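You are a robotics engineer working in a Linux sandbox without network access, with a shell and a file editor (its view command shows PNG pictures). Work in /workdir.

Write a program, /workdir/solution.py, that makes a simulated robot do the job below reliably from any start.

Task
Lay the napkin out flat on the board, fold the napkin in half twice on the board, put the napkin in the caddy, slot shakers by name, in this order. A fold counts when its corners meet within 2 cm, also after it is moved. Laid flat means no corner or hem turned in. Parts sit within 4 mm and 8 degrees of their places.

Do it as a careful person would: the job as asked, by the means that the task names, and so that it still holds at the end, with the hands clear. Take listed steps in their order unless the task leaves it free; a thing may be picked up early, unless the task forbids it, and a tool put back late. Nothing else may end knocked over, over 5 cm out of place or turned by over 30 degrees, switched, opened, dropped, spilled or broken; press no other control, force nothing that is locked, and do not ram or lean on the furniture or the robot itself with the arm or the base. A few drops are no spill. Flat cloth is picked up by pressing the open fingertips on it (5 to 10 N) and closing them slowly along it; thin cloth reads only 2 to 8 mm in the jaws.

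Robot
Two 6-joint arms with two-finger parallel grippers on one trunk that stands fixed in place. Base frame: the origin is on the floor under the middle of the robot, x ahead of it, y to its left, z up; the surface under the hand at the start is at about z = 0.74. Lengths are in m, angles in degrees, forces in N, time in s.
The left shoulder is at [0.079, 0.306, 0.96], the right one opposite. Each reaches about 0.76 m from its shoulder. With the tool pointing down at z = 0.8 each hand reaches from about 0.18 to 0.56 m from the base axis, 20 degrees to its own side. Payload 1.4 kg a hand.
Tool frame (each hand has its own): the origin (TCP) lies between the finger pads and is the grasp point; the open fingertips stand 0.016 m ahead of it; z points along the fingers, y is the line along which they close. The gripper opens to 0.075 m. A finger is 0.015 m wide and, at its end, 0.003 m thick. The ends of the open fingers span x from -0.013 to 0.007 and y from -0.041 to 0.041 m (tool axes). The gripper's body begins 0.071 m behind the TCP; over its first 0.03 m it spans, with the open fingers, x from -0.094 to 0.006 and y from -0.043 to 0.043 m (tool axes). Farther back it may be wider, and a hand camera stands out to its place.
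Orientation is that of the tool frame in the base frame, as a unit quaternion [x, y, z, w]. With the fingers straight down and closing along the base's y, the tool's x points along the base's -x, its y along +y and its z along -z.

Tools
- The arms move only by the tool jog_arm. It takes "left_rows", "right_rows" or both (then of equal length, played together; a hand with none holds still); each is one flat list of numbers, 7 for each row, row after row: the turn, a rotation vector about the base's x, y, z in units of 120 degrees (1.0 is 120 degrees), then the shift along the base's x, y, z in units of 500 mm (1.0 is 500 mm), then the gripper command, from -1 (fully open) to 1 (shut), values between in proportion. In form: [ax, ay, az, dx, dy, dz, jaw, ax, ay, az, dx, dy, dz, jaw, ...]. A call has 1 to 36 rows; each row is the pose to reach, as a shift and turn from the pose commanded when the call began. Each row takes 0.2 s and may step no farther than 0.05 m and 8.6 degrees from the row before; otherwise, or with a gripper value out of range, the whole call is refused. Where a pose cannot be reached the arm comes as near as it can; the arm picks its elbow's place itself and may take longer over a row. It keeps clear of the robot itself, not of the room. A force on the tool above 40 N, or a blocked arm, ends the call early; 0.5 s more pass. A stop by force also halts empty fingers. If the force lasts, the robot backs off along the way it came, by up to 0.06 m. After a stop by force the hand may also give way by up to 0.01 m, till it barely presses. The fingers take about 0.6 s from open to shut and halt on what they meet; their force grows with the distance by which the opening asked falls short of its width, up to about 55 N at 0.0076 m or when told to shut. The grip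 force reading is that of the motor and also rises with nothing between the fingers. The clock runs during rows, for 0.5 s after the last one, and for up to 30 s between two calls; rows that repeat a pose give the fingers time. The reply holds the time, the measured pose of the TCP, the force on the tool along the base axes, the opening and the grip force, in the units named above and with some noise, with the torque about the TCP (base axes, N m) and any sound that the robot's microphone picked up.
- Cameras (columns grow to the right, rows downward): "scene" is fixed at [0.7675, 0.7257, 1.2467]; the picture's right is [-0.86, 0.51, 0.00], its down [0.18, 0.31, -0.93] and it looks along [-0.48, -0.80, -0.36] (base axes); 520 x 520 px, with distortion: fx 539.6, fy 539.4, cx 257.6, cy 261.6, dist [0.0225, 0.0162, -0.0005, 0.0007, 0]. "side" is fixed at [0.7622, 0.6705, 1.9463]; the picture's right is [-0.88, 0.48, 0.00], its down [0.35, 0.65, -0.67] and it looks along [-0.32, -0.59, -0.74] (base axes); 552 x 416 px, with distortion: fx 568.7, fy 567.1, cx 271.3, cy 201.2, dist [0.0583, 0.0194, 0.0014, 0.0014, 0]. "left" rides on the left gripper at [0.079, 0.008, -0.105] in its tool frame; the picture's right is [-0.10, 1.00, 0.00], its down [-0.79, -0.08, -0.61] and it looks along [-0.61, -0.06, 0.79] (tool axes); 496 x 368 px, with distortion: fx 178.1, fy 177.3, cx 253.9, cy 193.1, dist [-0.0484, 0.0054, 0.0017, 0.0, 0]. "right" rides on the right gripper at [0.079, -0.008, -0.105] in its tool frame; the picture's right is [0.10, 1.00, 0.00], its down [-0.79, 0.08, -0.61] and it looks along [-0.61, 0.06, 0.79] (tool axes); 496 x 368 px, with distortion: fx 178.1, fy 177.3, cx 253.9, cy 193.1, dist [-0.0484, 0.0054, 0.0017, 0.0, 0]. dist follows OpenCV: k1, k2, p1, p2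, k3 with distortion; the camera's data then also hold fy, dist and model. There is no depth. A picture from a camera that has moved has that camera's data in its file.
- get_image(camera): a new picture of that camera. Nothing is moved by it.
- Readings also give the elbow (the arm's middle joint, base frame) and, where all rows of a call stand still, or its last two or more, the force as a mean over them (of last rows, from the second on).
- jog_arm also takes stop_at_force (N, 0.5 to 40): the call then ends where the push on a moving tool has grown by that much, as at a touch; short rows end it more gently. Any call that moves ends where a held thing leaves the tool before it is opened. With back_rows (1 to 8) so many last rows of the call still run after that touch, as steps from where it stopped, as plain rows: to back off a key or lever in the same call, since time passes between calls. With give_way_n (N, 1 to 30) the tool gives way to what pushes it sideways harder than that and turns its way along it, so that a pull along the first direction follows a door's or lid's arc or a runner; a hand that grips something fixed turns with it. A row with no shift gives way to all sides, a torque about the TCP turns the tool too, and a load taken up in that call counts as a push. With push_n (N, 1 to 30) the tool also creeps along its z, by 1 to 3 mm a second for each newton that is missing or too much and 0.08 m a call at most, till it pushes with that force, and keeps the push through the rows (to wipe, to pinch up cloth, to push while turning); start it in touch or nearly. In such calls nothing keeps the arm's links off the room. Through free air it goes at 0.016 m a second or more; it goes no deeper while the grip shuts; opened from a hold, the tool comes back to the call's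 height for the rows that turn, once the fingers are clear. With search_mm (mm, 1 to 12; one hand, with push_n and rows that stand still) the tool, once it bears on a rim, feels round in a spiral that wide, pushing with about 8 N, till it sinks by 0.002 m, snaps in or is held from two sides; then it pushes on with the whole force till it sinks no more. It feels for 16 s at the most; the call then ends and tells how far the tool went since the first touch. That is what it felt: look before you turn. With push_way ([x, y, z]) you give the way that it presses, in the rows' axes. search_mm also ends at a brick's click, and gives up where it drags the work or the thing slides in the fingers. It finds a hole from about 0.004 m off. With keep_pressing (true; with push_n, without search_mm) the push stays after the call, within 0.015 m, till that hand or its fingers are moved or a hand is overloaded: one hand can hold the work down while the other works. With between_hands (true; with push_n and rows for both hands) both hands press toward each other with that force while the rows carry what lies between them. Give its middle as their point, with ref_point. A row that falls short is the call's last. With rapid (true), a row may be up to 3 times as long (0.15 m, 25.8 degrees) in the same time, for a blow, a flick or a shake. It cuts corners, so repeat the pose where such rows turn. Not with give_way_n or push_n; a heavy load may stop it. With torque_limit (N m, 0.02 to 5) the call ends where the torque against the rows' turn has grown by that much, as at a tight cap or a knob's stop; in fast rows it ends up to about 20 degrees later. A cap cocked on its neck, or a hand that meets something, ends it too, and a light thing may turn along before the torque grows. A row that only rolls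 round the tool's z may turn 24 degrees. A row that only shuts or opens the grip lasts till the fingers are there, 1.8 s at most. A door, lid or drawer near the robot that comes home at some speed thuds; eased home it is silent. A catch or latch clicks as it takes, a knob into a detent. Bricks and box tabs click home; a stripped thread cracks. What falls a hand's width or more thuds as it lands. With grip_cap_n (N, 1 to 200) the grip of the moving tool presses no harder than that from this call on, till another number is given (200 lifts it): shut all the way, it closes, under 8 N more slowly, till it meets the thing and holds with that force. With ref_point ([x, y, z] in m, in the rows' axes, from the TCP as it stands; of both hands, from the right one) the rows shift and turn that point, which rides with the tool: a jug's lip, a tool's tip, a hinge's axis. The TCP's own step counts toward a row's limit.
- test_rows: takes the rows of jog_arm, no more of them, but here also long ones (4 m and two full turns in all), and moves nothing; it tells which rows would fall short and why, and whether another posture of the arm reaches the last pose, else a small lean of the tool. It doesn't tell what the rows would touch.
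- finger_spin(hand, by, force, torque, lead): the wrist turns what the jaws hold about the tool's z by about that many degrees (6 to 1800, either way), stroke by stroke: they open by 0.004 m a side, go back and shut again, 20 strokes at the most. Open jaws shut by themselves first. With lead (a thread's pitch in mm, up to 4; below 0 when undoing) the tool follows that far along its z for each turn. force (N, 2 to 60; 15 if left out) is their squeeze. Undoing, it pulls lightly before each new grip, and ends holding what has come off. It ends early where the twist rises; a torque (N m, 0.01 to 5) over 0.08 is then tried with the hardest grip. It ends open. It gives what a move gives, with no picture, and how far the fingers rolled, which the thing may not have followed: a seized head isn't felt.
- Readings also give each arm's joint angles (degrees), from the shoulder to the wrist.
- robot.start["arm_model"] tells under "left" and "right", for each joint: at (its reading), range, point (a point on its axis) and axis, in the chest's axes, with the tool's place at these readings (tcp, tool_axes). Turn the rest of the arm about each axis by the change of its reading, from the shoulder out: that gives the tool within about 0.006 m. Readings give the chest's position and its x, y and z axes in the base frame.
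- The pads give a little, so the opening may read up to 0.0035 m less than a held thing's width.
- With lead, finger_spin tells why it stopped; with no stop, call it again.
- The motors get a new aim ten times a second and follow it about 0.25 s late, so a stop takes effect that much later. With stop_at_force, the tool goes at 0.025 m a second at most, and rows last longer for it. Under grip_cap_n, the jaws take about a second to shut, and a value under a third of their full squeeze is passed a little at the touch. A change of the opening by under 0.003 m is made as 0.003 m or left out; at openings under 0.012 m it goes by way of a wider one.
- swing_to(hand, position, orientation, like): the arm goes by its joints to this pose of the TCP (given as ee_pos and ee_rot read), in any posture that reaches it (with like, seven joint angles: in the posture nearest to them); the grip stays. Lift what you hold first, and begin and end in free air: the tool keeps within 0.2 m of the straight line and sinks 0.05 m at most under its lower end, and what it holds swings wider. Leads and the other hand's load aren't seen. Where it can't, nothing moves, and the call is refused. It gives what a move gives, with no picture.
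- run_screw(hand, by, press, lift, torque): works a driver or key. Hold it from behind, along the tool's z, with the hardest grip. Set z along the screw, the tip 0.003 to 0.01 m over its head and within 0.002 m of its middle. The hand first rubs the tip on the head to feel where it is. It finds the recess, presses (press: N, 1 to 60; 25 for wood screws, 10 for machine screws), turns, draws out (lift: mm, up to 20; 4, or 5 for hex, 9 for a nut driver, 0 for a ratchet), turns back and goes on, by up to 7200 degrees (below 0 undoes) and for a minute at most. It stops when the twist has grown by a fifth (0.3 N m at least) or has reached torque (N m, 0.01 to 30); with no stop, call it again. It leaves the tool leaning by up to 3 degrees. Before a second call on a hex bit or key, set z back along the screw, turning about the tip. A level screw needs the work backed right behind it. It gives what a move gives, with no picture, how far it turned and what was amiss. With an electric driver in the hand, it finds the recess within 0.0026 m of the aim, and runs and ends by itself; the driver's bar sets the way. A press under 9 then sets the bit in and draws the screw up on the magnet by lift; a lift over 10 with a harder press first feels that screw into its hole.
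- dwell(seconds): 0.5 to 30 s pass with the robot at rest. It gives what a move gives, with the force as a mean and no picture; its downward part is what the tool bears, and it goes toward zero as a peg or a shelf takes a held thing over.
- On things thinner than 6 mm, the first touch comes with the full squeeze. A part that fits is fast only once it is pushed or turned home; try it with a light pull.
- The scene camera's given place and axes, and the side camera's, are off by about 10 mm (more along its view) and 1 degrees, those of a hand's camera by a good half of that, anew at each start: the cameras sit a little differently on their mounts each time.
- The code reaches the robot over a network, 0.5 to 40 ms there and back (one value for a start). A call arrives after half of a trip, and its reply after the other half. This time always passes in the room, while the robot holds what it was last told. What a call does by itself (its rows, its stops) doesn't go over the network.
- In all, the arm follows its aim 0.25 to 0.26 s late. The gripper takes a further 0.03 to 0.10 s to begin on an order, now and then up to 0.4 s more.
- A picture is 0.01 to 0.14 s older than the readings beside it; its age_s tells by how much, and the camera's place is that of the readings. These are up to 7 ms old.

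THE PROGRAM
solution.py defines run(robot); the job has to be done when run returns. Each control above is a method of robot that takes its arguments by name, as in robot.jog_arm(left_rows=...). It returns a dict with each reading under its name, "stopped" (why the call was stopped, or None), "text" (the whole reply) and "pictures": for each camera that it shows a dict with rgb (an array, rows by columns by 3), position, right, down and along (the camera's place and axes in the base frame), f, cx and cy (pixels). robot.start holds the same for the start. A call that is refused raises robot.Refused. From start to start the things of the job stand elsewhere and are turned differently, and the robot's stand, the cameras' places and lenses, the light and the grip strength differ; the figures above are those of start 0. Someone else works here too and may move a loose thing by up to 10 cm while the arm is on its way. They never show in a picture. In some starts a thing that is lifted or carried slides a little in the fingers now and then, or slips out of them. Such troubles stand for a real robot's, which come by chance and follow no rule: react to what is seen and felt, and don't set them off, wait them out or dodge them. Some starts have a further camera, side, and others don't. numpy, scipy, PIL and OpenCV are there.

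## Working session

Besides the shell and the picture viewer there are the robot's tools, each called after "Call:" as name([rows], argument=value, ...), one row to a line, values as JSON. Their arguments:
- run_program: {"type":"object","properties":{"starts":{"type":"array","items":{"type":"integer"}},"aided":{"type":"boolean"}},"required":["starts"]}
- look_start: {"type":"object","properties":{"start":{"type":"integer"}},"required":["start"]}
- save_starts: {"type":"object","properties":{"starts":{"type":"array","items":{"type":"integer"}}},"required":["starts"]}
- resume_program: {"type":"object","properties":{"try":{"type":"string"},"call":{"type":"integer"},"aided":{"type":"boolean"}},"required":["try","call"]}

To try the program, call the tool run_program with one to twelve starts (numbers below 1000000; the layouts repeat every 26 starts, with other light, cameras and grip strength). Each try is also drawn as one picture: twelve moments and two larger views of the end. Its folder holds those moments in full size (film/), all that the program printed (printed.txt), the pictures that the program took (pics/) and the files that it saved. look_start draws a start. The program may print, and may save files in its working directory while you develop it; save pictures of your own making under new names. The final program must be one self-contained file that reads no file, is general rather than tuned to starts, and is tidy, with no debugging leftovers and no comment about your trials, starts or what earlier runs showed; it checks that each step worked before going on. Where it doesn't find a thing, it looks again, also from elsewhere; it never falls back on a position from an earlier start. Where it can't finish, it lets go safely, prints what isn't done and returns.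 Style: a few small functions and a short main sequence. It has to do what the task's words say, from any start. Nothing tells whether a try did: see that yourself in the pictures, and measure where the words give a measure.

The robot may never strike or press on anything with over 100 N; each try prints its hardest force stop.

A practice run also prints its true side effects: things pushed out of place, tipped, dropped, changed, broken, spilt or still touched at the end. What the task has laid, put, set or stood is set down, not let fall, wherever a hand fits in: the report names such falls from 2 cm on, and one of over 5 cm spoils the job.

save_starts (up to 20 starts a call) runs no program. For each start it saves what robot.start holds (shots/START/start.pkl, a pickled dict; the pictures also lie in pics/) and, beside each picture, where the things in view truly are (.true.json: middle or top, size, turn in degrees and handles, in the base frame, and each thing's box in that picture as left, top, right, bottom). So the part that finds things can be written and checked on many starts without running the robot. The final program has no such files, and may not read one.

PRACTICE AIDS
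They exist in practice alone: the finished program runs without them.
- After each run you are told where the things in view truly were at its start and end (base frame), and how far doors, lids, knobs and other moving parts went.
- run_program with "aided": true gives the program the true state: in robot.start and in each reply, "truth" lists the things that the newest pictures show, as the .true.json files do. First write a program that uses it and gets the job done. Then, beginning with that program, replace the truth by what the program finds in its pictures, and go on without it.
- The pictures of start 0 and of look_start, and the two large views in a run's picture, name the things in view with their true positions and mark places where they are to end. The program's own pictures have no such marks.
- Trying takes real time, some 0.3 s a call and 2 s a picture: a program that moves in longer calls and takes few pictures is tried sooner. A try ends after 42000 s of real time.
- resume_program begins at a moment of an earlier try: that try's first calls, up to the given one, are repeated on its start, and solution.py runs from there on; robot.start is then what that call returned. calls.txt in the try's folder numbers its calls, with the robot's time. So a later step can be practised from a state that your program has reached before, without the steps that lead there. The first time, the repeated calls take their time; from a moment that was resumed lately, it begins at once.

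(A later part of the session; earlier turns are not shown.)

```bash
cd /workdir; cat parts/60_cloth.py parts/50_napkin_sight.py
```

```text
# ---------------------------------------------------------------- handling the napkin

SOFT_CORNERS = np.array([0, 0.025, 0, 0.02])       # the weave lets two opposite corners tuck under more easily


def pressing(newtons):
    return {"push_n": newtons, "push_way": [0, 0, -1]}


class Pinch:
    """Two places for the open fingertips; `share` is how much of the way between them the first finger goes."""

    def __init__(self, first, second, facing, share=0.5):
        self.first, self.tilt = first, 0
        self.middle, self.across = (first + second) / 2, unit((second - first) * [1, 1, 0])
        self.bite, self.slope = np.linalg.norm(second - first), np.arcsin(unit(second - first)[2])
        self.heading = facing + wrap(heading_of(self.across) + 90 - facing, 180)
        self.drift = (share - 0.5) * self.across

    def pose(self, rig, hand):
        """The most upright pose for this pinch that the arm reaches."""
        slide = 0.00025 * direction(self.heading)           # how far pressed fingers slide for each degree of tilt
        poses = [leaned(tool_pose(self.middle - more * slide, self.heading, self.tilt + more), self.slope * np.cross(self.across, UP))
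                 for more in range(0, 48 - self.tilt, 3)]
        return next((T for T in poses if rig.reaches(hand, T) and rig.reaches(hand, shifted(T, 0.04 * UP))),
                    rig.eased(hand, poses[0]))

    def rows(self, openings):
        """Rows in which the jaws go through these openings while the fingers keep to their shares."""
        return [(np.r_[self.drift * (openings[0] - opening), 0, 0, 0], opening) for opening in openings[1:]]


def hem_pinch(hem, outward, depth, facing, slope=0.004):
    """One finger holds the cloth down; the other, on the bare board, pushes all layers of the hem up to it."""
    return Pinch(hem - depth * outward + slope * UP, hem + 0.012 * outward, facing, share=0)


def pleat(corner, inward, facing, inset, bite):
    """Both fingers, on the bare board beside a corner, push its two hems together."""
    middle, across = corner + inset * inward, np.cross(inward, UP)
    return Pinch(middle - bite / 2 * across, middle + bite / 2 * across, facing)


def level(rig, hands, rows=10):
    """Presses the open fingertips down and rocks each hand toward its finger that bears nothing yet."""
    rig.grip({hand: rig.openings[hand] for hand in hands}, rows=rows, **pressing(9))
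    axes = {hand: rig.read_pose(hand)[:3, 0] for hand in hands}
    gains, before = np.ones(len(axes)), 0
    for _ in range(7):
        torques = np.array([axis @ rig.reading[hand + "_torque"] for hand, axis in axes.items()])
        rocked(rig, axes)
        if np.abs(torques).max() < 0.05:
            break
        gains, before = np.where(torques * before < 0, 0.6, 1) * gains, torques
        rocks = gains * np.clip(0.11 * torques, -0.022, 0.022)
        rig.jog({hand: [(np.r_[0, 0, 0, rock * axes[hand]], rig.openings[hand])] * 2 for hand, rock in zip(axes, rocks)}, **pressing(9))


def pick_up(rig, pinches, height=0.024):
    """Presses the fingertips on the cloth and closes them; returns whether every hand holds some."""
    board = board_top(rig)
    poses = {hand: pinch.pose(rig, hand) for hand, pinch in pinches.items()}
    rig.openings.update({hand: pinch.bite for hand, pinch in pinches.items()})
    if rig.travel({hand: shifted(T, 0.05 * UP) for hand, T in poses.items()}):
        return False
    views = [rig.look(hand) for hand in pinches]
    above = {hand: shifted(board_top(rig) @ np.linalg.inv(board) @ T, 0.013 * UP) for hand, T in poses.items()}
    if rig.go(above, 0.1):
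        return False
    rig.settle(above)
    level(rig, pinches)
    steps = np.r_[np.linspace(1, 0, int(max(pinch.bite for pinch in pinches.values()) / 0.0042) + 1), 0, 0, 0]
    if rig.jog({hand: pinch.rows(pinch.bite * steps) for hand, pinch in pinches.items()}, **pressing(7)):
        rig.grip(dict.fromkeys(pinches, 0.0), rows=3)
    rig.jog({hand: [(np.r_[0.01 * k * UP, 0, 0, 0], 0.0) for k in (1, 2)] for hand in pinches})
    rig.rise(pinches, BOARD_Z + height, 0.05)
    rig.busy |= set(pinches)
    return holds_cloth(rig, pinches)


def holds_cloth(rig, hands):
    return all(0.0006 < rig.gap(hand) < 0.01 for hand in hands)


def let_go(rig, pinches, height=CLEAR_Z):
    """Brings what the hands still hold down to the board, opens the jaws the way they closed and lifts them away."""
    high = [hand for hand in pinches if holds_cloth(rig, [hand]) and rig.tip(hand)[2] > BOARD_Z + 0.045]
    if high:
        rig.go({hand: shifted(rig.tool(hand), onto_board(rig, rig.tip(hand), 0.03) + 0.012 * UP - rig.tip(hand)) for hand in high}, 0.1)
    shut = {hand: pinch for hand, pinch in pinches.items() if rig.openings[hand] == 0}
    if shut:
        rig.jog({hand: pinch.rows(np.r_[0, np.linspace(0.013, pinch.bite, 5), pinch.bite]) for hand, pinch in shut.items()})
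    rig.rise(pinches, height, 0.1)
    rig.busy -= set(pinches)


def onto_board(rig, point, margin):
    """The nearest point of the board's top that keeps this margin to its edges."""
    board, play = board_top(rig), BOARD_SIZE[:2] / 2 - margin
    return apply(board, [*np.clip(apply(np.linalg.inv(board), at_height(point, BOARD_Z))[:2], -play, play), 0])


def all_on_board(rig, points, margin):
    return all(np.linalg.norm(onto_board(rig, point, margin) - point) < 1e-4 for point in points)


def place_on_board(rig, size, wished):
    """The frame of the place nearest to `wished` where a cloth of this size lies well on the board."""
    return pose(onto_board(rig, wished, np.divide(size, 2) + 0.016), board_top(rig)[:3, :3])


def stroke(rig, start, end):
    """Presses the shut fingertips on the cloth and slides it over the board."""
    hand = min(HANDS, key=lambda hand: max(rig.distance(hand, start), rig.distance(hand, end)))
    far = max(start, end, key=lambda point: rig.distance(hand, point))
    heading = 0 if rig.distance(hand, far) < 0.58 else rig.bearing(hand, far) - 90 * side_of(hand)
    above = {hand: shifted(rig.eased(hand, tool_pose(far + 0.015 * UP, heading)), start - far)}
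    rig.openings[hand] = 0.0
    if not rig.travel(above):
        rig.settle(above, 0.002)
        rig.grip({hand: 0.0}, rows=8, **pressing(5))
        for share in (1, 0.7):
            if rig.go({hand: shifted(rig.tool(hand), share * (end - rig.tip(hand)) * [1, 1, 0])}, 0.06, **pressing(3)):
                break
    rig.rise([hand], BOARD_Z + 0.03, 0.08)


def draw_corners_out(rig, napkin):
    """Draws each corner that needs it to its place on the board, the farthest first; returns the napkin as it then lies."""
    waiting = np.ones(4)
    for _ in range(4):
        place = place_on_board(rig, NAPKIN_SIDE + 0.01, (0.42, 0))
        local = apply(np.linalg.inv(place), napkin.corners) * CORNER_SIGNS
        missing = waiting * np.linalg.norm(np.maximum(NAPKIN_SIDE / 2 - local[:, :2], 0), axis=1)
        k = missing.argmax()
        if missing[k] < 0.009:
            break
        start = onto_board(rig, napkin.corners[k] + 0.016 * napkin.inward(k), 0.008)
        stroke(rig, start, apply(place, CORNER_SIGNS[k] * (NAPKIN_SIDE / 2 - 0.01)))
        napkin, waiting[k] = see_napkin(rig), 0
    return napkin


def unroll_corner(rig, napkin, k):
    """Slides the cloth inward from beside a corner, so that what is tucked under there rolls out."""
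    hems = [unit(napkin.corners[(k + step) % 4] - napkin.corners[k]) for step in (1, -1)]
    way = unit((napkin.shortfalls()[[k, k - 1]] + 0.015) @ hems)
    start = napkin.corners[k] + 0.035 * (hems[0] + hems[1]) + 0.02 * way
    stroke(rig, start, start + 0.09 * way)


def lay_flat(rig):
    """Spreads the napkin by its corners till it lies flat; returns it as it lies."""
    napkin, unrolled = see_napkin(rig), np.zeros(4)
    for attempt in range(10):
        napkin = draw_corners_out(rig, napkin)
        if napkin.is_flat() and all_on_board(rig, napkin.corners, 0.006):
            return napkin
        if napkin.area > 0.8 or attempt > 1:
            k = np.argmax(napkin.flaws() + SOFT_CORNERS - 0.012 * unrolled)
            unroll_corner(rig, napkin, k)
            napkin, unrolled[k] = see_napkin(rig), unrolled[k] + 1
    raise Unfinished("the napkin does not lie flat")


# ---------------------------------------------------------------- seeing the napkin

def disc(radius):
    return cv2.getStructuringElement(cv2.MORPH_ELLIPSE, (2 * radius + 1,) * 2)


def reshape_mask(mask, operation, radius):
    return cv2.morphologyEx(mask.astype(np.uint8), operation, disc(radius)) > 0


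def fit_line(points):
    """The direction of the line through these points and a point on it, as four numbers."""
    return cv2.fitLine(points[:, :2].astype(np.float32), cv2.DIST_L2, 0, 0.01, 0.01).ravel()


def cloth_on_board(rgb, on_board):
    """The share of cloth at each cell of a picture, by how much of the wood's yellow is missing."""
    red, yellow = tones(rgb)[1:]
    checks = reshape_mask(is_check(rgb) | on_board & (red > 0.2 + 1.5 * np.abs(yellow)), cv2.MORPH_OPEN, 2)
    near = reshape_mask(checks, cv2.MORPH_DILATE, 28)
    yellow = (rgb[..., 1] - rgb[..., 2]) / (rgb[..., 0] + 4)
    if not checks.any() or not (on_board & ~near).any():
        return np.zeros(checks.shape)
    wood, cloth = np.median(yellow[on_board & ~near]), np.median(yellow[checks])
    share = np.clip((wood - yellow) / (wood - cloth), 0, 1)
    return np.where(on_board, share * near, reshape_mask(checks, cv2.MORPH_CLOSE, 14))


class Napkin:
    """The outline of the napkin, in steps of a millimetre, and its four corners, anticlockwise from the far left."""

    def __init__(self, mask, grid, z):
        contours = cv2.findContours(mask.astype(np.uint8), cv2.RETR_EXTERNAL, cv2.CHAIN_APPROX_NONE)[0]
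        contour = max(contours, key=cv2.contourArea)
        self.area = cv2.contourArea(contour) * grid.step ** 2 / NAPKIN_SIDE ** 2
        points = ndimage.gaussian_filter1d(grid.place(contour[:, 0, ::-1]), 2, axis=0, mode="wrap")
        run = np.r_[0, np.cumsum(np.linalg.norm(np.diff(points, axis=0), axis=1))]
        marks = np.arange(0, run[-1], 0.001)
        self.outline = np.c_[np.interp(marks, run, points[:, 0]), np.interp(marks, run, points[:, 1]), np.full(len(marks), z)]
        self.middle = at_height(grid.place(np.argwhere(mask).mean(0)), z)
        self.yaw = wrap(-cv2.minAreaRect(contour)[2], 90)
        self.axis = heading_of(np.linalg.eigh(np.cov(np.argwhere(mask).T))[1][:, 1])
        self.marks = [np.argmax(self.outline @ direction(self.yaw + angle)) for angle in (45, 135, -135, -45)]
        self.corners = self.outline[self.marks]

    def farthest(self, way):
        return self.outline[np.argmax(self.outline @ way)]

    def stretch(self, start, stop):
        return self.outline[np.arange(start, stop) % len(self.outline)]

    def inward(self, k):
        """The way from a corner into the cloth."""
        return unit(self.stretch(self.marks[k] - 50, self.marks[k] + 50).mean(0) - self.corners[k])

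    def side_middle(self, k):
        middle = (self.corners[k] + self.corners[(k + 1) % 4]) / 2
        return self.outline[np.linalg.norm(self.outline - middle, axis=1).argmin()]

    def sides(self):
        """The lengths of the left, near, right and far side."""
        return np.linalg.norm(np.roll(self.corners, -1, 0) - self.corners, axis=1)

    def bluntness(self, k):
        """By how much a corner falls short of the point where its two hems would meet."""
        lines = [fit_line(self.stretch(self.marks[k] + a, self.marks[k] + b)) for a, b in ((-70, -25), (25, 70))]
        steps = np.linalg.lstsq(np.c_[lines[0][:2], -lines[1][:2]], lines[1][2:] - lines[0][2:], rcond=None)[0]
        return (self.corners[k, :2] - lines[0][2:] - steps[0] * lines[0][:2]) @ self.inward(k)[:2]

    def shortfalls(self):
        return np.maximum(NAPKIN_SIDE - self.sides(), 0)

    def flaws(self):
        """How much cloth seems to be missing at each corner."""
        return self.shortfalls() + np.roll(self.shortfalls(), 1) + [2 * abs(self.bluntness(k)) for k in range(4)]

    def measures(self, length, width):
        """Whether the outline is about that of a rectangle of this length along x and this width."""
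        return np.abs(self.sides() - np.tile([length, width], 2)).max() < 0.04 and \
            abs(self.area - length * width / NAPKIN_SIDE ** 2) < 0.06

    def is_flat(self):
        return self.area > 0.93 and self.shortfalls().max() < 0.016 and max(map(self.bluntness, range(4))) < 0.01


def napkin_on_board(rig, views):
    board = board_top(rig)
    grid = Grid(board[:3, 3], BOARD_SIZE + 0.2, 0.001)
    on_board = (np.abs((grid.xy - board[:2, 3]) @ board[:2, :2]) < BOARD_SIZE[:2] / 2 - 0.005).all(-1)
    total, weights = np.zeros(grid.shape), np.full(grid.shape, 1e-9)
    for view in views:
        rgb, seen = grid.picture(view, BOARD_Z + 0.002)
        weight = seen / (((grid.xy - view.place[:2]) ** 2).sum(-1) + (view.place[2] - BOARD_Z) ** 2) ** 2
        total += weight * cloth_on_board(rgb * seen[..., None], on_board & seen)
        weights += weight
    mask = reshape_mask(total / weights > 0.55, cv2.MORPH_OPEN, 3)
    return Napkin(mask, grid, BOARD_Z) if mask.sum() > 8000 else None


def see_napkin(rig):
    """Looks at the near and the far half of the board, with the other hand too if that shows no napkin."""
    rig.world.loosen()
    board = board_top(rig)
    hand = rig.nearer(board[:3, 3])
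    for hand in (hand, other(hand)):
        rig.openings[hand] = 0.0
        napkin = napkin_on_board(rig, [rig.look_at(hand, apply(board, x * AHEAD), 0.96, 0) for x in (-0.085, 0.09)])
        if napkin:
            return napkin
    raise Unfinished("the napkin is not to be seen on the board")


def see_napkin_at_caddy(rig):
    """Finds the folded napkin by its red squares, in the caddy or on the way there."""
    rig.world.loosen()
    middle = compartment(rig)[:3, 3]
    grid, checks = Grid(middle + 0.2 * LEFT, (0.5, 0.8), 0.001), False
    hand = rig.nearer(middle)
    rig.openings[hand] = 0.0
    for y in (0, 0.25):
        rgb, seen = grid.picture(rig.look_at(hand, middle + y * LEFT, 0.97, 0), BOARD_Z)
        local = apply(np.linalg.inv(compartment(rig)), np.dstack([grid.xy, np.zeros(grid.shape)]))
        labels = (local[..., 0] > COMPARTMENT_SIZE[0] / 2 - 0.005) & (np.abs(local[..., 1]) < CADDY_SIZE[1] / 2)
        checks = checks | reshape_mask(is_check(rgb) & seen & ~labels, cv2.MORPH_OPEN, 3)
        mask = reshape_mask(checks, cv2.MORPH_CLOSE, 16)
        if mask.sum() > 14000:
            return Napkin(mask, grid, BOARD_Z)
    raise Unfinished("the folded napkin is not to be seen")
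```

```bash
cd /workdir; cat parts/70_shaker_sight.py parts/80_shakers.py
```

```text
# ---------------------------------------------------------------- seeing the shakers

SHAKER_RADIUS, SHAKER_HEIGHT = 0.018, 0.076
CAP_HEIGHTS = TABLE_Z + SHAKER_HEIGHT + np.array([0, 0.01, BOARD_SIZE[2]])      # on the table, the stand, the board
SLOT_FEET = np.array([[0.136, y, 0.006] for y in np.linspace(0.1, -0.1, 5)])    # in the caddy's frame
NAME_TONES = {"cheese": (0.1, 0.6), "chili": (0.45, 0.03), "basil": (-0.25, 0.25), "garlic": (0, 0), "fennel": (-0.17, -0.27)}
NAMES = list(NAME_TONES)


def name_misfits(view, points):
    """How far the colour at these points is from that of each name."""
    rgb, seen = view.colours(points)
    if seen.mean() < 0.5:
        return np.zeros(len(NAMES))
    return np.linalg.norm(np.array(list(NAME_TONES.values())) - np.median(tones(rgb[seen])[1:], axis=1), axis=1)


def body_misfits(view, top):
    """The same for the side of a standing shaker; a view from straight above counts for nothing."""
    eye = view.place - top
    points = [top + SHAKER_RADIUS * direction(heading_of(eye) + angle) - depth * UP
              for angle in range(-40, 41, 20) for depth in np.linspace(0.024, 0.07, 9)]
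    return name_misfits(view, np.array(points)) * np.clip(np.linalg.norm(unit(eye)[:2]) - 0.2, 0, 0.3)


def edge_field(light, step):
    """The direction of edges, as complex numbers of the doubled angle and of a size up to one."""
    slope = [ndimage.gaussian_filter(light, 0.0008 / step, order=order) / step for order in ((1, 0), (0, 1))]
    slope = slope[0] + 1j * slope[1]
    return slope ** 2 / (np.abs(slope) ** 2 + 30 ** 2)


def match_edges(field, pattern):
    pattern = pattern / np.abs(pattern).sum()
    return cv2.filter2D(field.real, -1, pattern.real) + cv2.filter2D(field.imag, -1, pattern.imag)


def cap_scores(view, grid, z):
    """How much each place looks like a cap: up to one for its seven holes, and up to one for its rim."""
    rgb, seen = grid.picture(view, z)
    light = np.log(rgb.mean(-1) + 8)
    spoke = Grid((0, 0), (0.04, 0.04), grid.step).xy @ [1, 1j]
    rim = match_edges(edge_field(light, grid.step), np.exp(2j * np.angle(spoke) - ((np.abs(spoke) - 0.0155) / 0.0014) ** 2))
    dots = ndimage.gaussian_filter(light, 0.0022 / grid.step) - ndimage.gaussian_filter(light, 0.0008 / grid.step)
    face, holes = np.abs(spoke) < 0.0125, 0
    for angle in range(0, 60, 6):
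        places = np.r_[0, 0.0084 * np.exp(1j * np.radians(angle + np.arange(0, 360, 60)))]
        pattern = np.exp(-(np.abs(spoke[..., None] - places) / 0.0021) ** 2).sum(-1)
        pattern = face * (pattern - pattern[face].mean())
        holes = np.maximum(holes, cv2.filter2D(dots, -1, pattern / np.linalg.norm(pattern)))
    return seen * (rim + holes / np.sqrt(cv2.filter2D(dots ** 2, -1, 1.0 * face) + 1e-3))


def cap_near(view, top, least=0.85):
    """The cap that a view shows close to this point, taken to be at the point's height."""
    grid = Grid(top, (0.1, 0.1), 0.0005)
    score = cap_scores(view, grid, top[2]) * (np.linalg.norm(grid.xy - top[:2], axis=-1) < 0.025)
    return at_height(grid.peak(score), top[2]) if score.max() > least else None


def caps_around(views, middle):
    """The rough places of all caps that these views show around a point."""
    grid, z, tops = Grid(middle, (0.6, 0.5), 0.001), CAP_HEIGHTS[1], []
    score = np.max([cap_scores(view, grid, z) for view in views], axis=0)
    while score.max() > 1.05:
        tops.append(at_height(grid.peak(score), z))
        score[np.linalg.norm(grid.xy - tops[-1][:2], axis=-1) < 0.03] = 0
    return tops


def cap_by_parallax(views, near):
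    """The exact place of a cap from two views: its height is the one at which both agree."""
    tops = [cap_near(view, near) for view in views]
    if any(top is None for top in tops):
        return None
    first, second = (top + np.outer(CAP_HEIGHTS - top[2], (top - view.place) / (top - view.place)[2])
                     for top, view in zip(tops, views))
    apart = np.linalg.norm(first - second, axis=1)
    return cap_near(views[1], second[apart.argmin()]) if apart.min() < 0.006 else None


def slot_top(rig, foot):
    return apply(rig.world.frame("caddy"), foot + SHAKER_HEIGHT * UP)


def look_at_slots(rig):
    middle = apply(rig.world.frame("caddy"), SLOT_FEET[2] + 0.04 * UP)
    hand = rig.nearer(middle)
    rig.openings[hand] = 0.0
    return [rig.look_at(hand, middle + y * LEFT, 0.94, rig.bearing(hand, middle) / 2) for y in (0.04, -0.04)]


def read_labels(rig):
    """The foot of each name's slot, in the caddy's frame."""
    views, label = look_at_slots(rig), np.array([[x, y, 0.024] for x in (-0.042, -0.037, -0.032) for y in np.linspace(-0.018, 0.018, 13)])
    misfits = np.array([sum(name_misfits(view, apply(rig.world.frame("caddy"), foot + label)) for view in views) for foot in SLOT_FEET])
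    if not misfits.any(1).all():
        raise Unfinished("the labels of the slots cannot be read")
    return {NAMES[name]: SLOT_FEET[slot] for slot, name in zip(*linear_sum_assignment(misfits))}


def unslotted(rig, slots):
    """The names whose shakers are not seen standing in their slots."""
    views = look_at_slots(rig)

    def is_slotted(name, top):
        caps = [cap_near(view, top, 1.0) for view in views]
        return any(cap is not None and np.linalg.norm(cap - top) < 0.008 for cap in caps) and \
            NAMES[sum(body_misfits(view, top) for view in views).argmin()] == name
    return [name for name, foot in slots.items() if not is_slotted(name, slot_top(rig, foot))]


def search_views(rig):
    """Pairs of views of one part of the table after another, first of the part beside the board."""
    board, caddy = board_top(rig)[:3, 3], rig.world.frame("caddy")[:3, 3]
    away = unit((board - caddy) * LEFT)
    for middle in (board + 0.32 * away, board, board + 0.5 * away, caddy, caddy - 0.25 * away):
        hand = rig.nearer(middle)
        rig.openings[hand] = 0.0
        points = [at_height(middle + x * AHEAD, 0.8) for x in (-0.13, 0.1)]
        yield middle, [rig.look_at(hand, point, 0.98, rig.bearing(hand, point) / 2) for point in points]


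# ---------------------------------------------------------------- handling the shakers

GRIP_DEPTH = 0.012                                 # how far below its top a shaker is held
CARRY_Z = 0.9


def grip_poses(rig, hand, top, tilt, offsets):
    """Those poses for holding a standing shaker that the hand can take; `offsets` turn it from facing straight out."""
    poses = (tool_pose(top - GRIP_DEPTH * UP, rig.bearing(hand, top) + offset, tilt, held=np.zeros(3)) for offset in offsets)
    return [T for T in poses if all(rig.reaches(hand, shifted(T, z * UP)) for z in (0.04, 0)) and rig.allows(hand, T)]


def least_tilt(rig, hand, tops, most=54):
    """The least tilt with which the hand can hold a shaker at all these places; close to its base it leans inward."""
    distances = [rig.distance(hand, top) for top in tops]
    if min(distances) < 0.215:
        tilts, offsets = range(0, -31, -6), (0, 105, -105)
    else:
        tilts, offsets = range(3 * max(int((max(distances) - 0.52) / 0.012), 0), most + 1, 3), (0,)
    return next((tilt for tilt in tilts if all(grip_poses(rig, hand, top, tilt, offsets) for top in tops)), None)


def roomiest_grip(rig, hand, top, tilt, neighbours):
    """The pose for holding a shaker that keeps the fingers off its neighbours, or None."""
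    def room(T):
        fingers = apply(T, [[-0.004, -0.032, 0], [-0.004, 0.032, 0]])
        return min([0.036] + [np.linalg.norm((finger - beside)[:2]) for finger in fingers for beside in neighbours])
    return max(grip_poses(rig, hand, top, tilt, sorted(range(-105, 106, 15), key=abs)), key=room, default=None)


def holds_shaker(rig, hand):
    return 0.03 < rig.gap(hand) < 0.04


def clamp(rig, hand, target):
    """Lowers the open hand to this pose and shuts it; returns whether it holds a shaker."""
    if not rig.go({hand: target}, 0.08):
        rig.settle({hand: target}, 0.001)
        rig.grip({hand: 0.0}, grip_cap_n=30)
        rig.grip({hand: 0.0}, rows=3)
    return holds_shaker(rig, hand)


def release(rig, hand):
    rig.loads.pop(hand, None)
    rig.grip({hand: 2 * SHAKER_RADIUS + 0.008})
    rig.grip({hand: 2 * SHAKER_RADIUS + 0.008}, rows=2)
    rig.rise([hand], CLEAR_Z, 0.08)


def note_load(rig, hand, top, axis):
    """Notes where the held shaker is in the hand; the jaws have centred it between them."""
    top, axis = apply(np.linalg.inv(rig.tool(hand)), top) * [1, 0, 1], unit(axis @ rig.tool(hand)[:3, :3] * [1, 0, 1])
    ring = [SHAKER_RADIUS * (np.cos(a) * LEFT + np.sin(a) * np.cross(axis, LEFT)) for a in np.arange(8) * np.pi / 4]
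    rig.loads[hand] = np.r_[top - SHAKER_HEIGHT * axis + ring, top + ring]


def take_standing(rig, hand, top, tilt, neighbours):
    """Looks closely at a standing shaker and grips it; returns its name, or None if it is not in the hand."""
    target = roomiest_grip(rig, hand, top, tilt, neighbours)
    above = shifted(target, 0.055 * UP)
    aside = 0.08 * above[:3, 1] * np.sign(above[:3, 1] @ (AHEAD / 2 - top))
    rig.openings[hand] = 0.058
    rig.travel({hand: shifted(above, aside + 0.02 * UP)})
    views = [rig.look(hand)]
    rig.go({hand: above})
    views.append(rig.look(hand))
    found = cap_by_parallax(views, top)
    if found is None:
        return None
    name = NAMES[sum(body_misfits(view, found) for view in views).argmin()]
    found += (rig.tool(hand) - views[1].tool)[:3, 3]
    rig.go({hand: shifted(target, found - top + 0.035 * UP)}, 0.1)
    if not clamp(rig, hand, shifted(target, found - top)):
        release(rig, hand)
        return None
    note_load(rig, hand, found, UP)
    return name


def held_foot(rig, hand, tool):
    return apply(tool, rig.loads[hand][:8].mean(0))


def set_down(rig, hand, target, height):
    """Carries the held shaker to this pose but for a little height; returns whether it is still in the hand."""
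    rig.travel({hand: shifted(target, (height + 0.02) * UP)}, CARRY_Z)
    rig.go({hand: shifted(target, height * UP)}, 0.08)
    return holds_shaker(rig, hand)


def stand_on_board(rig, hand, target):
    if set_down(rig, hand, target, 0.008):
        rig.grip({hand: 0.0}, rows=7, **pressing(3))
    release(rig, hand)


def insert(rig, hand, target, foot):
    """Brings the held shaker over its slot by sight and lowers it in; returns whether it is seated."""
    def height():
        return held_foot(rig, hand, rig.tool(hand))[2] - TABLE_Z - foot[2]

    for _ in range(3):
        if not set_down(rig, hand, target, 0.036):
            return False
        for _ in range(4):
            seen = held_foot(rig, hand, rig.look(hand).tool)
            miss = apply(rig.world.frame("caddy"), foot + 0.033 * UP) - seen
            aligned(rig, hand, miss)
            if np.linalg.norm(miss * [1, 1, 0.3]) < 0.001:
                break
            rig.go({hand: shifted(rig.tool(hand), miss)}, 0.05)
        rig.grip({hand: 0.0}, rows=15, **pressing(4))
        pressed(rig, hand, height())
        if height() > 0.012:
            rig.grip({hand: 0.0}, rows=15, search_mm=5, **pressing(8))
            pressed(rig, hand, height())
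        if height() < 0.012:
            return True
    return False


def relay_top(rig):
    """The place on the board where one hand leaves a shaker for the other."""
    return onto_board(rig, (0.38, 0), 0.06) + SHAKER_HEIGHT * UP


def move_shaker(rig, name, top, neighbours, slots):
    """Takes a standing shaker to its slot, or to the board if no hand reaches both; returns where it is left."""
    goal, most = slot_top(rig, slots[name]), 27 if neighbours else 54
    plans = [(hand, least_tilt(rig, hand, [top, place], most))
             for place in (goal, relay_top(rig)) for hand in sorted(HANDS, key=lambda hand: rig.distance(hand, goal if place is goal else top))]
    plans.append((rig.nearer(top), least_tilt(rig, rig.nearer(top), [top, relay_top(rig)])))
    hand, tilt = next((plan for plan in plans if plan[1] is not None), (None, None))
    name = hand and take_standing(rig, hand, top, tilt, neighbours)
    taken(rig, hand, tilt, name)
    if not name:
        return None
    goal = slot_top(rig, slots[name])
    target = roomiest_grip(rig, hand, goal, tilt, [goal + 0.05 * LEFT, goal - 0.05 * LEFT])
    if target is not None and insert(rig, hand, target, slots[name]):
        release(rig, hand)
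        return name, None
    stand_on_board(rig, hand, roomiest_grip(rig, hand, relay_top(rig), tilt, neighbours))
    return name, relay_top(rig)


def find_standing(rig):
    """The name and top of the nearest shaker that stands outside the slots, and the tops around it."""
    for middle, views in search_views(rig):
        tops = [top for top in caps_around(views, middle) if min(np.linalg.norm(top - slot_top(rig, foot)) for foot in SLOT_FEET) > 0.025]
        if tops:
            tops.sort(key=lambda top: rig.distance(rig.nearer(middle), top))
            return NAMES[sum(body_misfits(view, tops[0]) for view in views).argmin()], tops[0], tops[1:]
    return None


def slot_shakers(rig):
    slots = read_labels(rig)
    missing = set(NAMES)
    for _ in range(9):
        found = find_standing(rig)
        if not found:
            break
        moved = move_shaker(rig, *found, slots)
        if moved and moved[1] is not None:
            moved = move_shaker(rig, *moved, [], slots)
        if moved and moved[1] is None:
            missing.discard(moved[0])
        if not missing:
            break
    missing = unslotted(rig, slots)
    if missing:
        raise Unfinished("not in their slots: " + ", ".join(missing))
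```

```bash
cd /workdir; grep -n "def swivel" -A32 parts_old115/62_folds.py; cat exp/p19.py; cat tmp/mk3.py
```

```text
99:def swivel(rig, strip, axis, goal):
100-    """Presses two fingertips on the middle of the strip and turns it from this heading to straight ahead."""
101-    legs = int(abs(axis) / 32) + 1
102-    shares, path = np.linspace(0, 1, 4 * legs + 1), []
103-    for share in shares:
104-        half = np.abs(yawed((1 - share) * axis)[:2, :2]) @ STRIP_SIZE / 2
105-        middle = onto_board(rig, strip.middle + share * (goal - strip.middle), half + 0.006)
106-        path.append(np.maximum(middle, [0.24 + half[0], -np.inf, 0]) if share else strip.middle)
107-    hand = min(HANDS, key=lambda hand: max(rig.distance(hand, point) for point in path))
108-    headings = rig.bearing(hand, path[2 * legs]) + axis * (0.5 - shares)
109-    tilt = next((tilt for tilt in range(0, 36, 4) if all(
110-        rig.reaches(hand, tool_pose(point + 0.01 * UP, heading, tilt)) for point, heading in zip(path, headings))), 36)
111-    log("swivel", hand, round(axis), "tilt", tilt)
112-    rig.openings[hand] = 0.06
113-    above = {hand: tool_pose(path[0] + 0.02 * UP, headings[0], tilt)}
114-    if not rig.travel(above):
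115-        rig.settle(above, 0.002)
116-        for k in range(0, 4 * legs, 4):
117-            level(rig, [hand], 3 if k else 10)
118-            R, tip = rig.tool(hand)[:3, :3], rig.tip(hand)
119-            turns = [yawed(heading - headings[k]) @ R for heading in headings[k + 1:k + 5]]
120-            rig.go({hand: [pose(at_height(point, tip[2]) - R @ TIP, R) for point, R in zip(path[k + 1:], turns)]}, 0.06, **pressing(7)); swivelled(rig, hand)
121-    rig.rise([hand], BOARD_Z + 0.04, 0.08)
122-
123-
124-def turn_strip(rig, strip):
125-    """Turns the doubled napkin till it points away from the robot, open to the left; returns it as it lies."""
126-    def stretch(goal):
127-        turning = min(max(rig.distance(hand, goal), rig.distance(hand, strip.middle)) for hand in HANDS)
128-        taking = max(rig.distance(hand, goal + [-0.14, side_of(hand) * 0.06, 0]) for hand in HANDS)
129-        return max(turning, 0.48) + max(taking, 0.48) + 0.05 * abs(goal[1])
130-
131-    goal = min((onto_board(rig, (0.42, y), np.array([0.18, 0.105])) for y in np.arange(-0.2, 0.21, 0.01)), key=stretch)
def open_corner(n, opened=135):
    yaw = opened + wrap(n.yaw + 45 - opened, 90)
    near = n.outline[np.linalg.norm(n.outline - n.farthest(direction(yaw)), axis=1) < 0.06]
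    normals = [direction(yaw + a) for a in (45, -45)]
    return at_height(sum((near @ v).max() * v for v in normals), BOARD_Z), unit(sum(normals))
def close_up(rig, point, tag):
    hand = rig.nearer(point); v = rig.look_at(hand, point, 0.85, 0); u = v.project(point).astype(int)
    a = np.pad(np.clip(v.rgb, 0, 255).astype(np.uint8), ((90, 90), (90, 90), (0, 0)))[u[1]:u[1] + 180, u[0]:u[0] + 180]
    if a.size: cv2.imwrite("s%03d_%s.png" % (SPY[0].n, tag), cv2.resize(a, (440, 440), interpolation=cv2.INTER_CUBIC)[..., ::-1])
def iron(rig, n, kind):
    corner, out = open_corner(n); hand = rig.nearer(corner)
    way, inset, width = dict(across=(90, 0.026, 0.05), along=(0, 0.032, 0.05), pat=(90, 0.022, 0))[kind]
    p = corner - inset * out; q = Pinch(p - 0.02 * direction(heading_of(out) + way), p + 0.02 * direction(heading_of(out) + way), rig.bearing(hand, p))
    rig.openings[hand] = 0.0; T = shifted(q.pose(rig, hand), 0.03 * UP)
    rig.travel({hand: T}, BOARD_Z + 0.07); rig.go({hand: shifted(T, -0.012 * UP)}); rig.grip({hand: 0.0}, rows=10, **pressing(4))
    if width: rig.jog({hand: q.rows(np.r_[0, np.linspace(0.013, width, 8), width])}, **pressing(4))
    rig.rise([hand], BOARD_Z + 0.07, 0.08); probe(kind)
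def carry(rig, n, kind):
    inside = compartment(rig); centre = inside[:3, 3]
    if kind == "side": out = direction(n.yaw - 90); corner = n.side_middle(2); pinch = hem_pinch(corner, out, 0.04, 0, 0.002)
    else: out = direction(n.yaw - 45); corner = n.farthest(out); pinch = hem_pinch(corner, out, 0.04, 45)
    hand = min(HANDS, key=lambda hand: max(rig.distance(hand, corner), rig.distance(hand, centre - 0.08 * LEFT)))
    if pick_up(rig, {hand: pinch}, 0.022):
        probe("heldC"); tip = rig.tip(hand); h = 0.795
        if kind == "line":
            way = unit((centre - n.middle) * [1, 1, 0]); end = centre + 0.08 * way; H = heading_of(way) + 90
            P = [(tip, h, pinch.heading), (n.middle + 0.17 * way, h, H), (end - 0.05 * way, h, H), (end, 0.762, H)]
        elif kind == "diamond":
            way = -inside[:3, 1]; end = centre + 0.08 * way; H = heading_of(way) + 90
            P = [(tip, h, pinch.heading), (centre - 0.06 * way, h, H), (end - 0.05 * way, h, H), (end, 0.762, H)]
        else:
            way = -inside[:3, 1]; end = centre + 0.06 * way; H = heading_of(way) + 90
            P = [(tip, h, pinch.heading), (centre - 0.2 * way if tip[1] > centre[1] + 0.22 else tip, 0.815, H), (centre - 0.05 * way, 0.815, H), (end - 0.04 * way, 0.79, H), (end, 0.762, H)]
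        rig.go({hand: [tool_pose(at_height(p, z), heading) for p, z, heading in P]}, 0.07); probe("carried")
    rig.grip({hand: 0.025}, rows=4); rig.rise([hand], CLEAR_Z, 0.1); rig.busy.clear(); rig.openings[hand] = 0.0
    v = rig.look_at(hand, centre, 0.97, 0); note(rig, "caddy", [v], None, centre); result(rig, "caddy")
    log("in caddy", mm(apply(np.linalg.inv(compartment(rig)), truth_now(rig))))

I1, I2, I3 = ("across", "along"), ("along", "across"), ("pat", "across")
VARIANTS = {2966: dict(span=0.118, lands=2, unlean=0, irons=I1, carry="line"), 2992: dict(span=0.108, lands=2, unlean=1, irons=I2, carry="diamond"), 3018: dict(span=0.128, lands=1, unlean=1, irons=I3, carry="side"),
            2327: dict(span=0.108, lands=1, unlean=0, irons=I3, carry="line"), 2353: dict(span=0.128, lands=2, unlean=1, irons=I1, carry="diamond"), 2379: dict(span=0.118, lands=2, unlean=0, irons=I2, carry="side"),
            2300: dict(span=0.128, lands=2, unlean=0, irons=I2, carry="line"), 2326: dict(span=0.118, lands=1, unlean=1, irons=I3, carry="diamond"), 2352: dict(span=0.108, lands=2, unlean=1, irons=I1, carry="side"),
            2191: dict(span=0.118, lands=2, unlean=1, irons=I3, carry="line"), 2217: dict(span=0.108, lands=2, unlean=0, irons=I1, carry="diamond"), 2243: dict(span=0.128, lands=1, unlean=0, irons=I2, carry="side")}
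def experiment(robot):
    V = VARIANTS[START]; log("V", V); CAP[0] = 200; PAR.update(V)
    rig = Rig(robot); survey(rig); RIG[:] = [rig]
    n = lay_flat(rig); log("FLAT"); CAP[0] = 440
    while not first_fold(rig, push_away(rig, n)): n = lay_flat(rig)
    TAG[0] = "strip"; n = see_napkin(rig); result(rig, "strip")
    n = turn_strip(rig, n)
    while not second_fold(rig, n): TAG[0] = "again"; n = see_napkin(rig); result(rig, "again")
    TAG[0] = "square"; n = see_napkin(rig); result(rig, "square")
    if spread(truth("napkin", "own_corners")) > 70: return
    close_up(rig, open_corner(n)[0], "near1")
    for kind in V["irons"]: iron(rig, n, kind)
    close_up(rig, open_corner(n)[0], "near2")
    TAG[0] = "fixed"; n = see_napkin(rig); result(rig, "fixed")
    carry(rig, n, V["carry"])
exec(open('/workdir/tmp/mock.py').read())
PAR = dict(d=0.03, span=0.135, lag=0.012, aim=(0.022, -0.015), brush=0.03, lean=45)
def mm(v): return (np.asarray(v) * 1000).round().astype(int).tolist()
def result(*a): pass
_l=level
def level(rig,hands,rows=10):
    for h in hands: rig.robot.r[h+"_torque"]=np.zeros(3)
    _l(rig,hands,rows)
def log(*a):
    if a[0] in ("span","side"): OUT.append(str(a[-1]).replace(' ',''))
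TAG=[0]
def relook(*a): pass
for k in (0,1,2,3,4,5,6,7,9,10,11,12,13,14,19,21,22,23):
    rig = make(k); B = board_top(rig)[:3, 3]
    p = [max(B[0]-0.129,0.345),B[1]-0.005]; strip = rect(p[0], p[0] + 0.15, p[1] - 0.16, p[1] + 0.16)
    def napkin_on_board(rig, views):
        if len(rig.busy)<2: return strip
        if not hasattr(rig,"yy"):
            rig.s=-1 if rig.tip("right")[0]<rig.tip("left")[0] else 1; t=rig.tip(HANDS[::rig.s][0]); rig.yy=t[1]+rig.s*0.175; rig.xx=t[0]-0.03
        return rect(rig.xx,rig.xx+0.15,min(rig.yy,rig.yy-rig.s*0.15),max(rig.yy,rig.yy-rig.s*0.15))
    try:
        second_fold(rig,strip); probe("end"); t=rig.robot.t
        sq=rect(rig.xx,rig.xx+0.155,min(rig.yy,rig.yy-rig.s*0.16),max(rig.yy,rig.yy-rig.s*0.16))
        draw_into_caddy(rig,sq); probe("end")
    except Unfinished as e: OUT.append(str(e))
    print(k, B[:2], "%.0fs %.0fs" % (t,rig.robot.t-t), *OUT)
```

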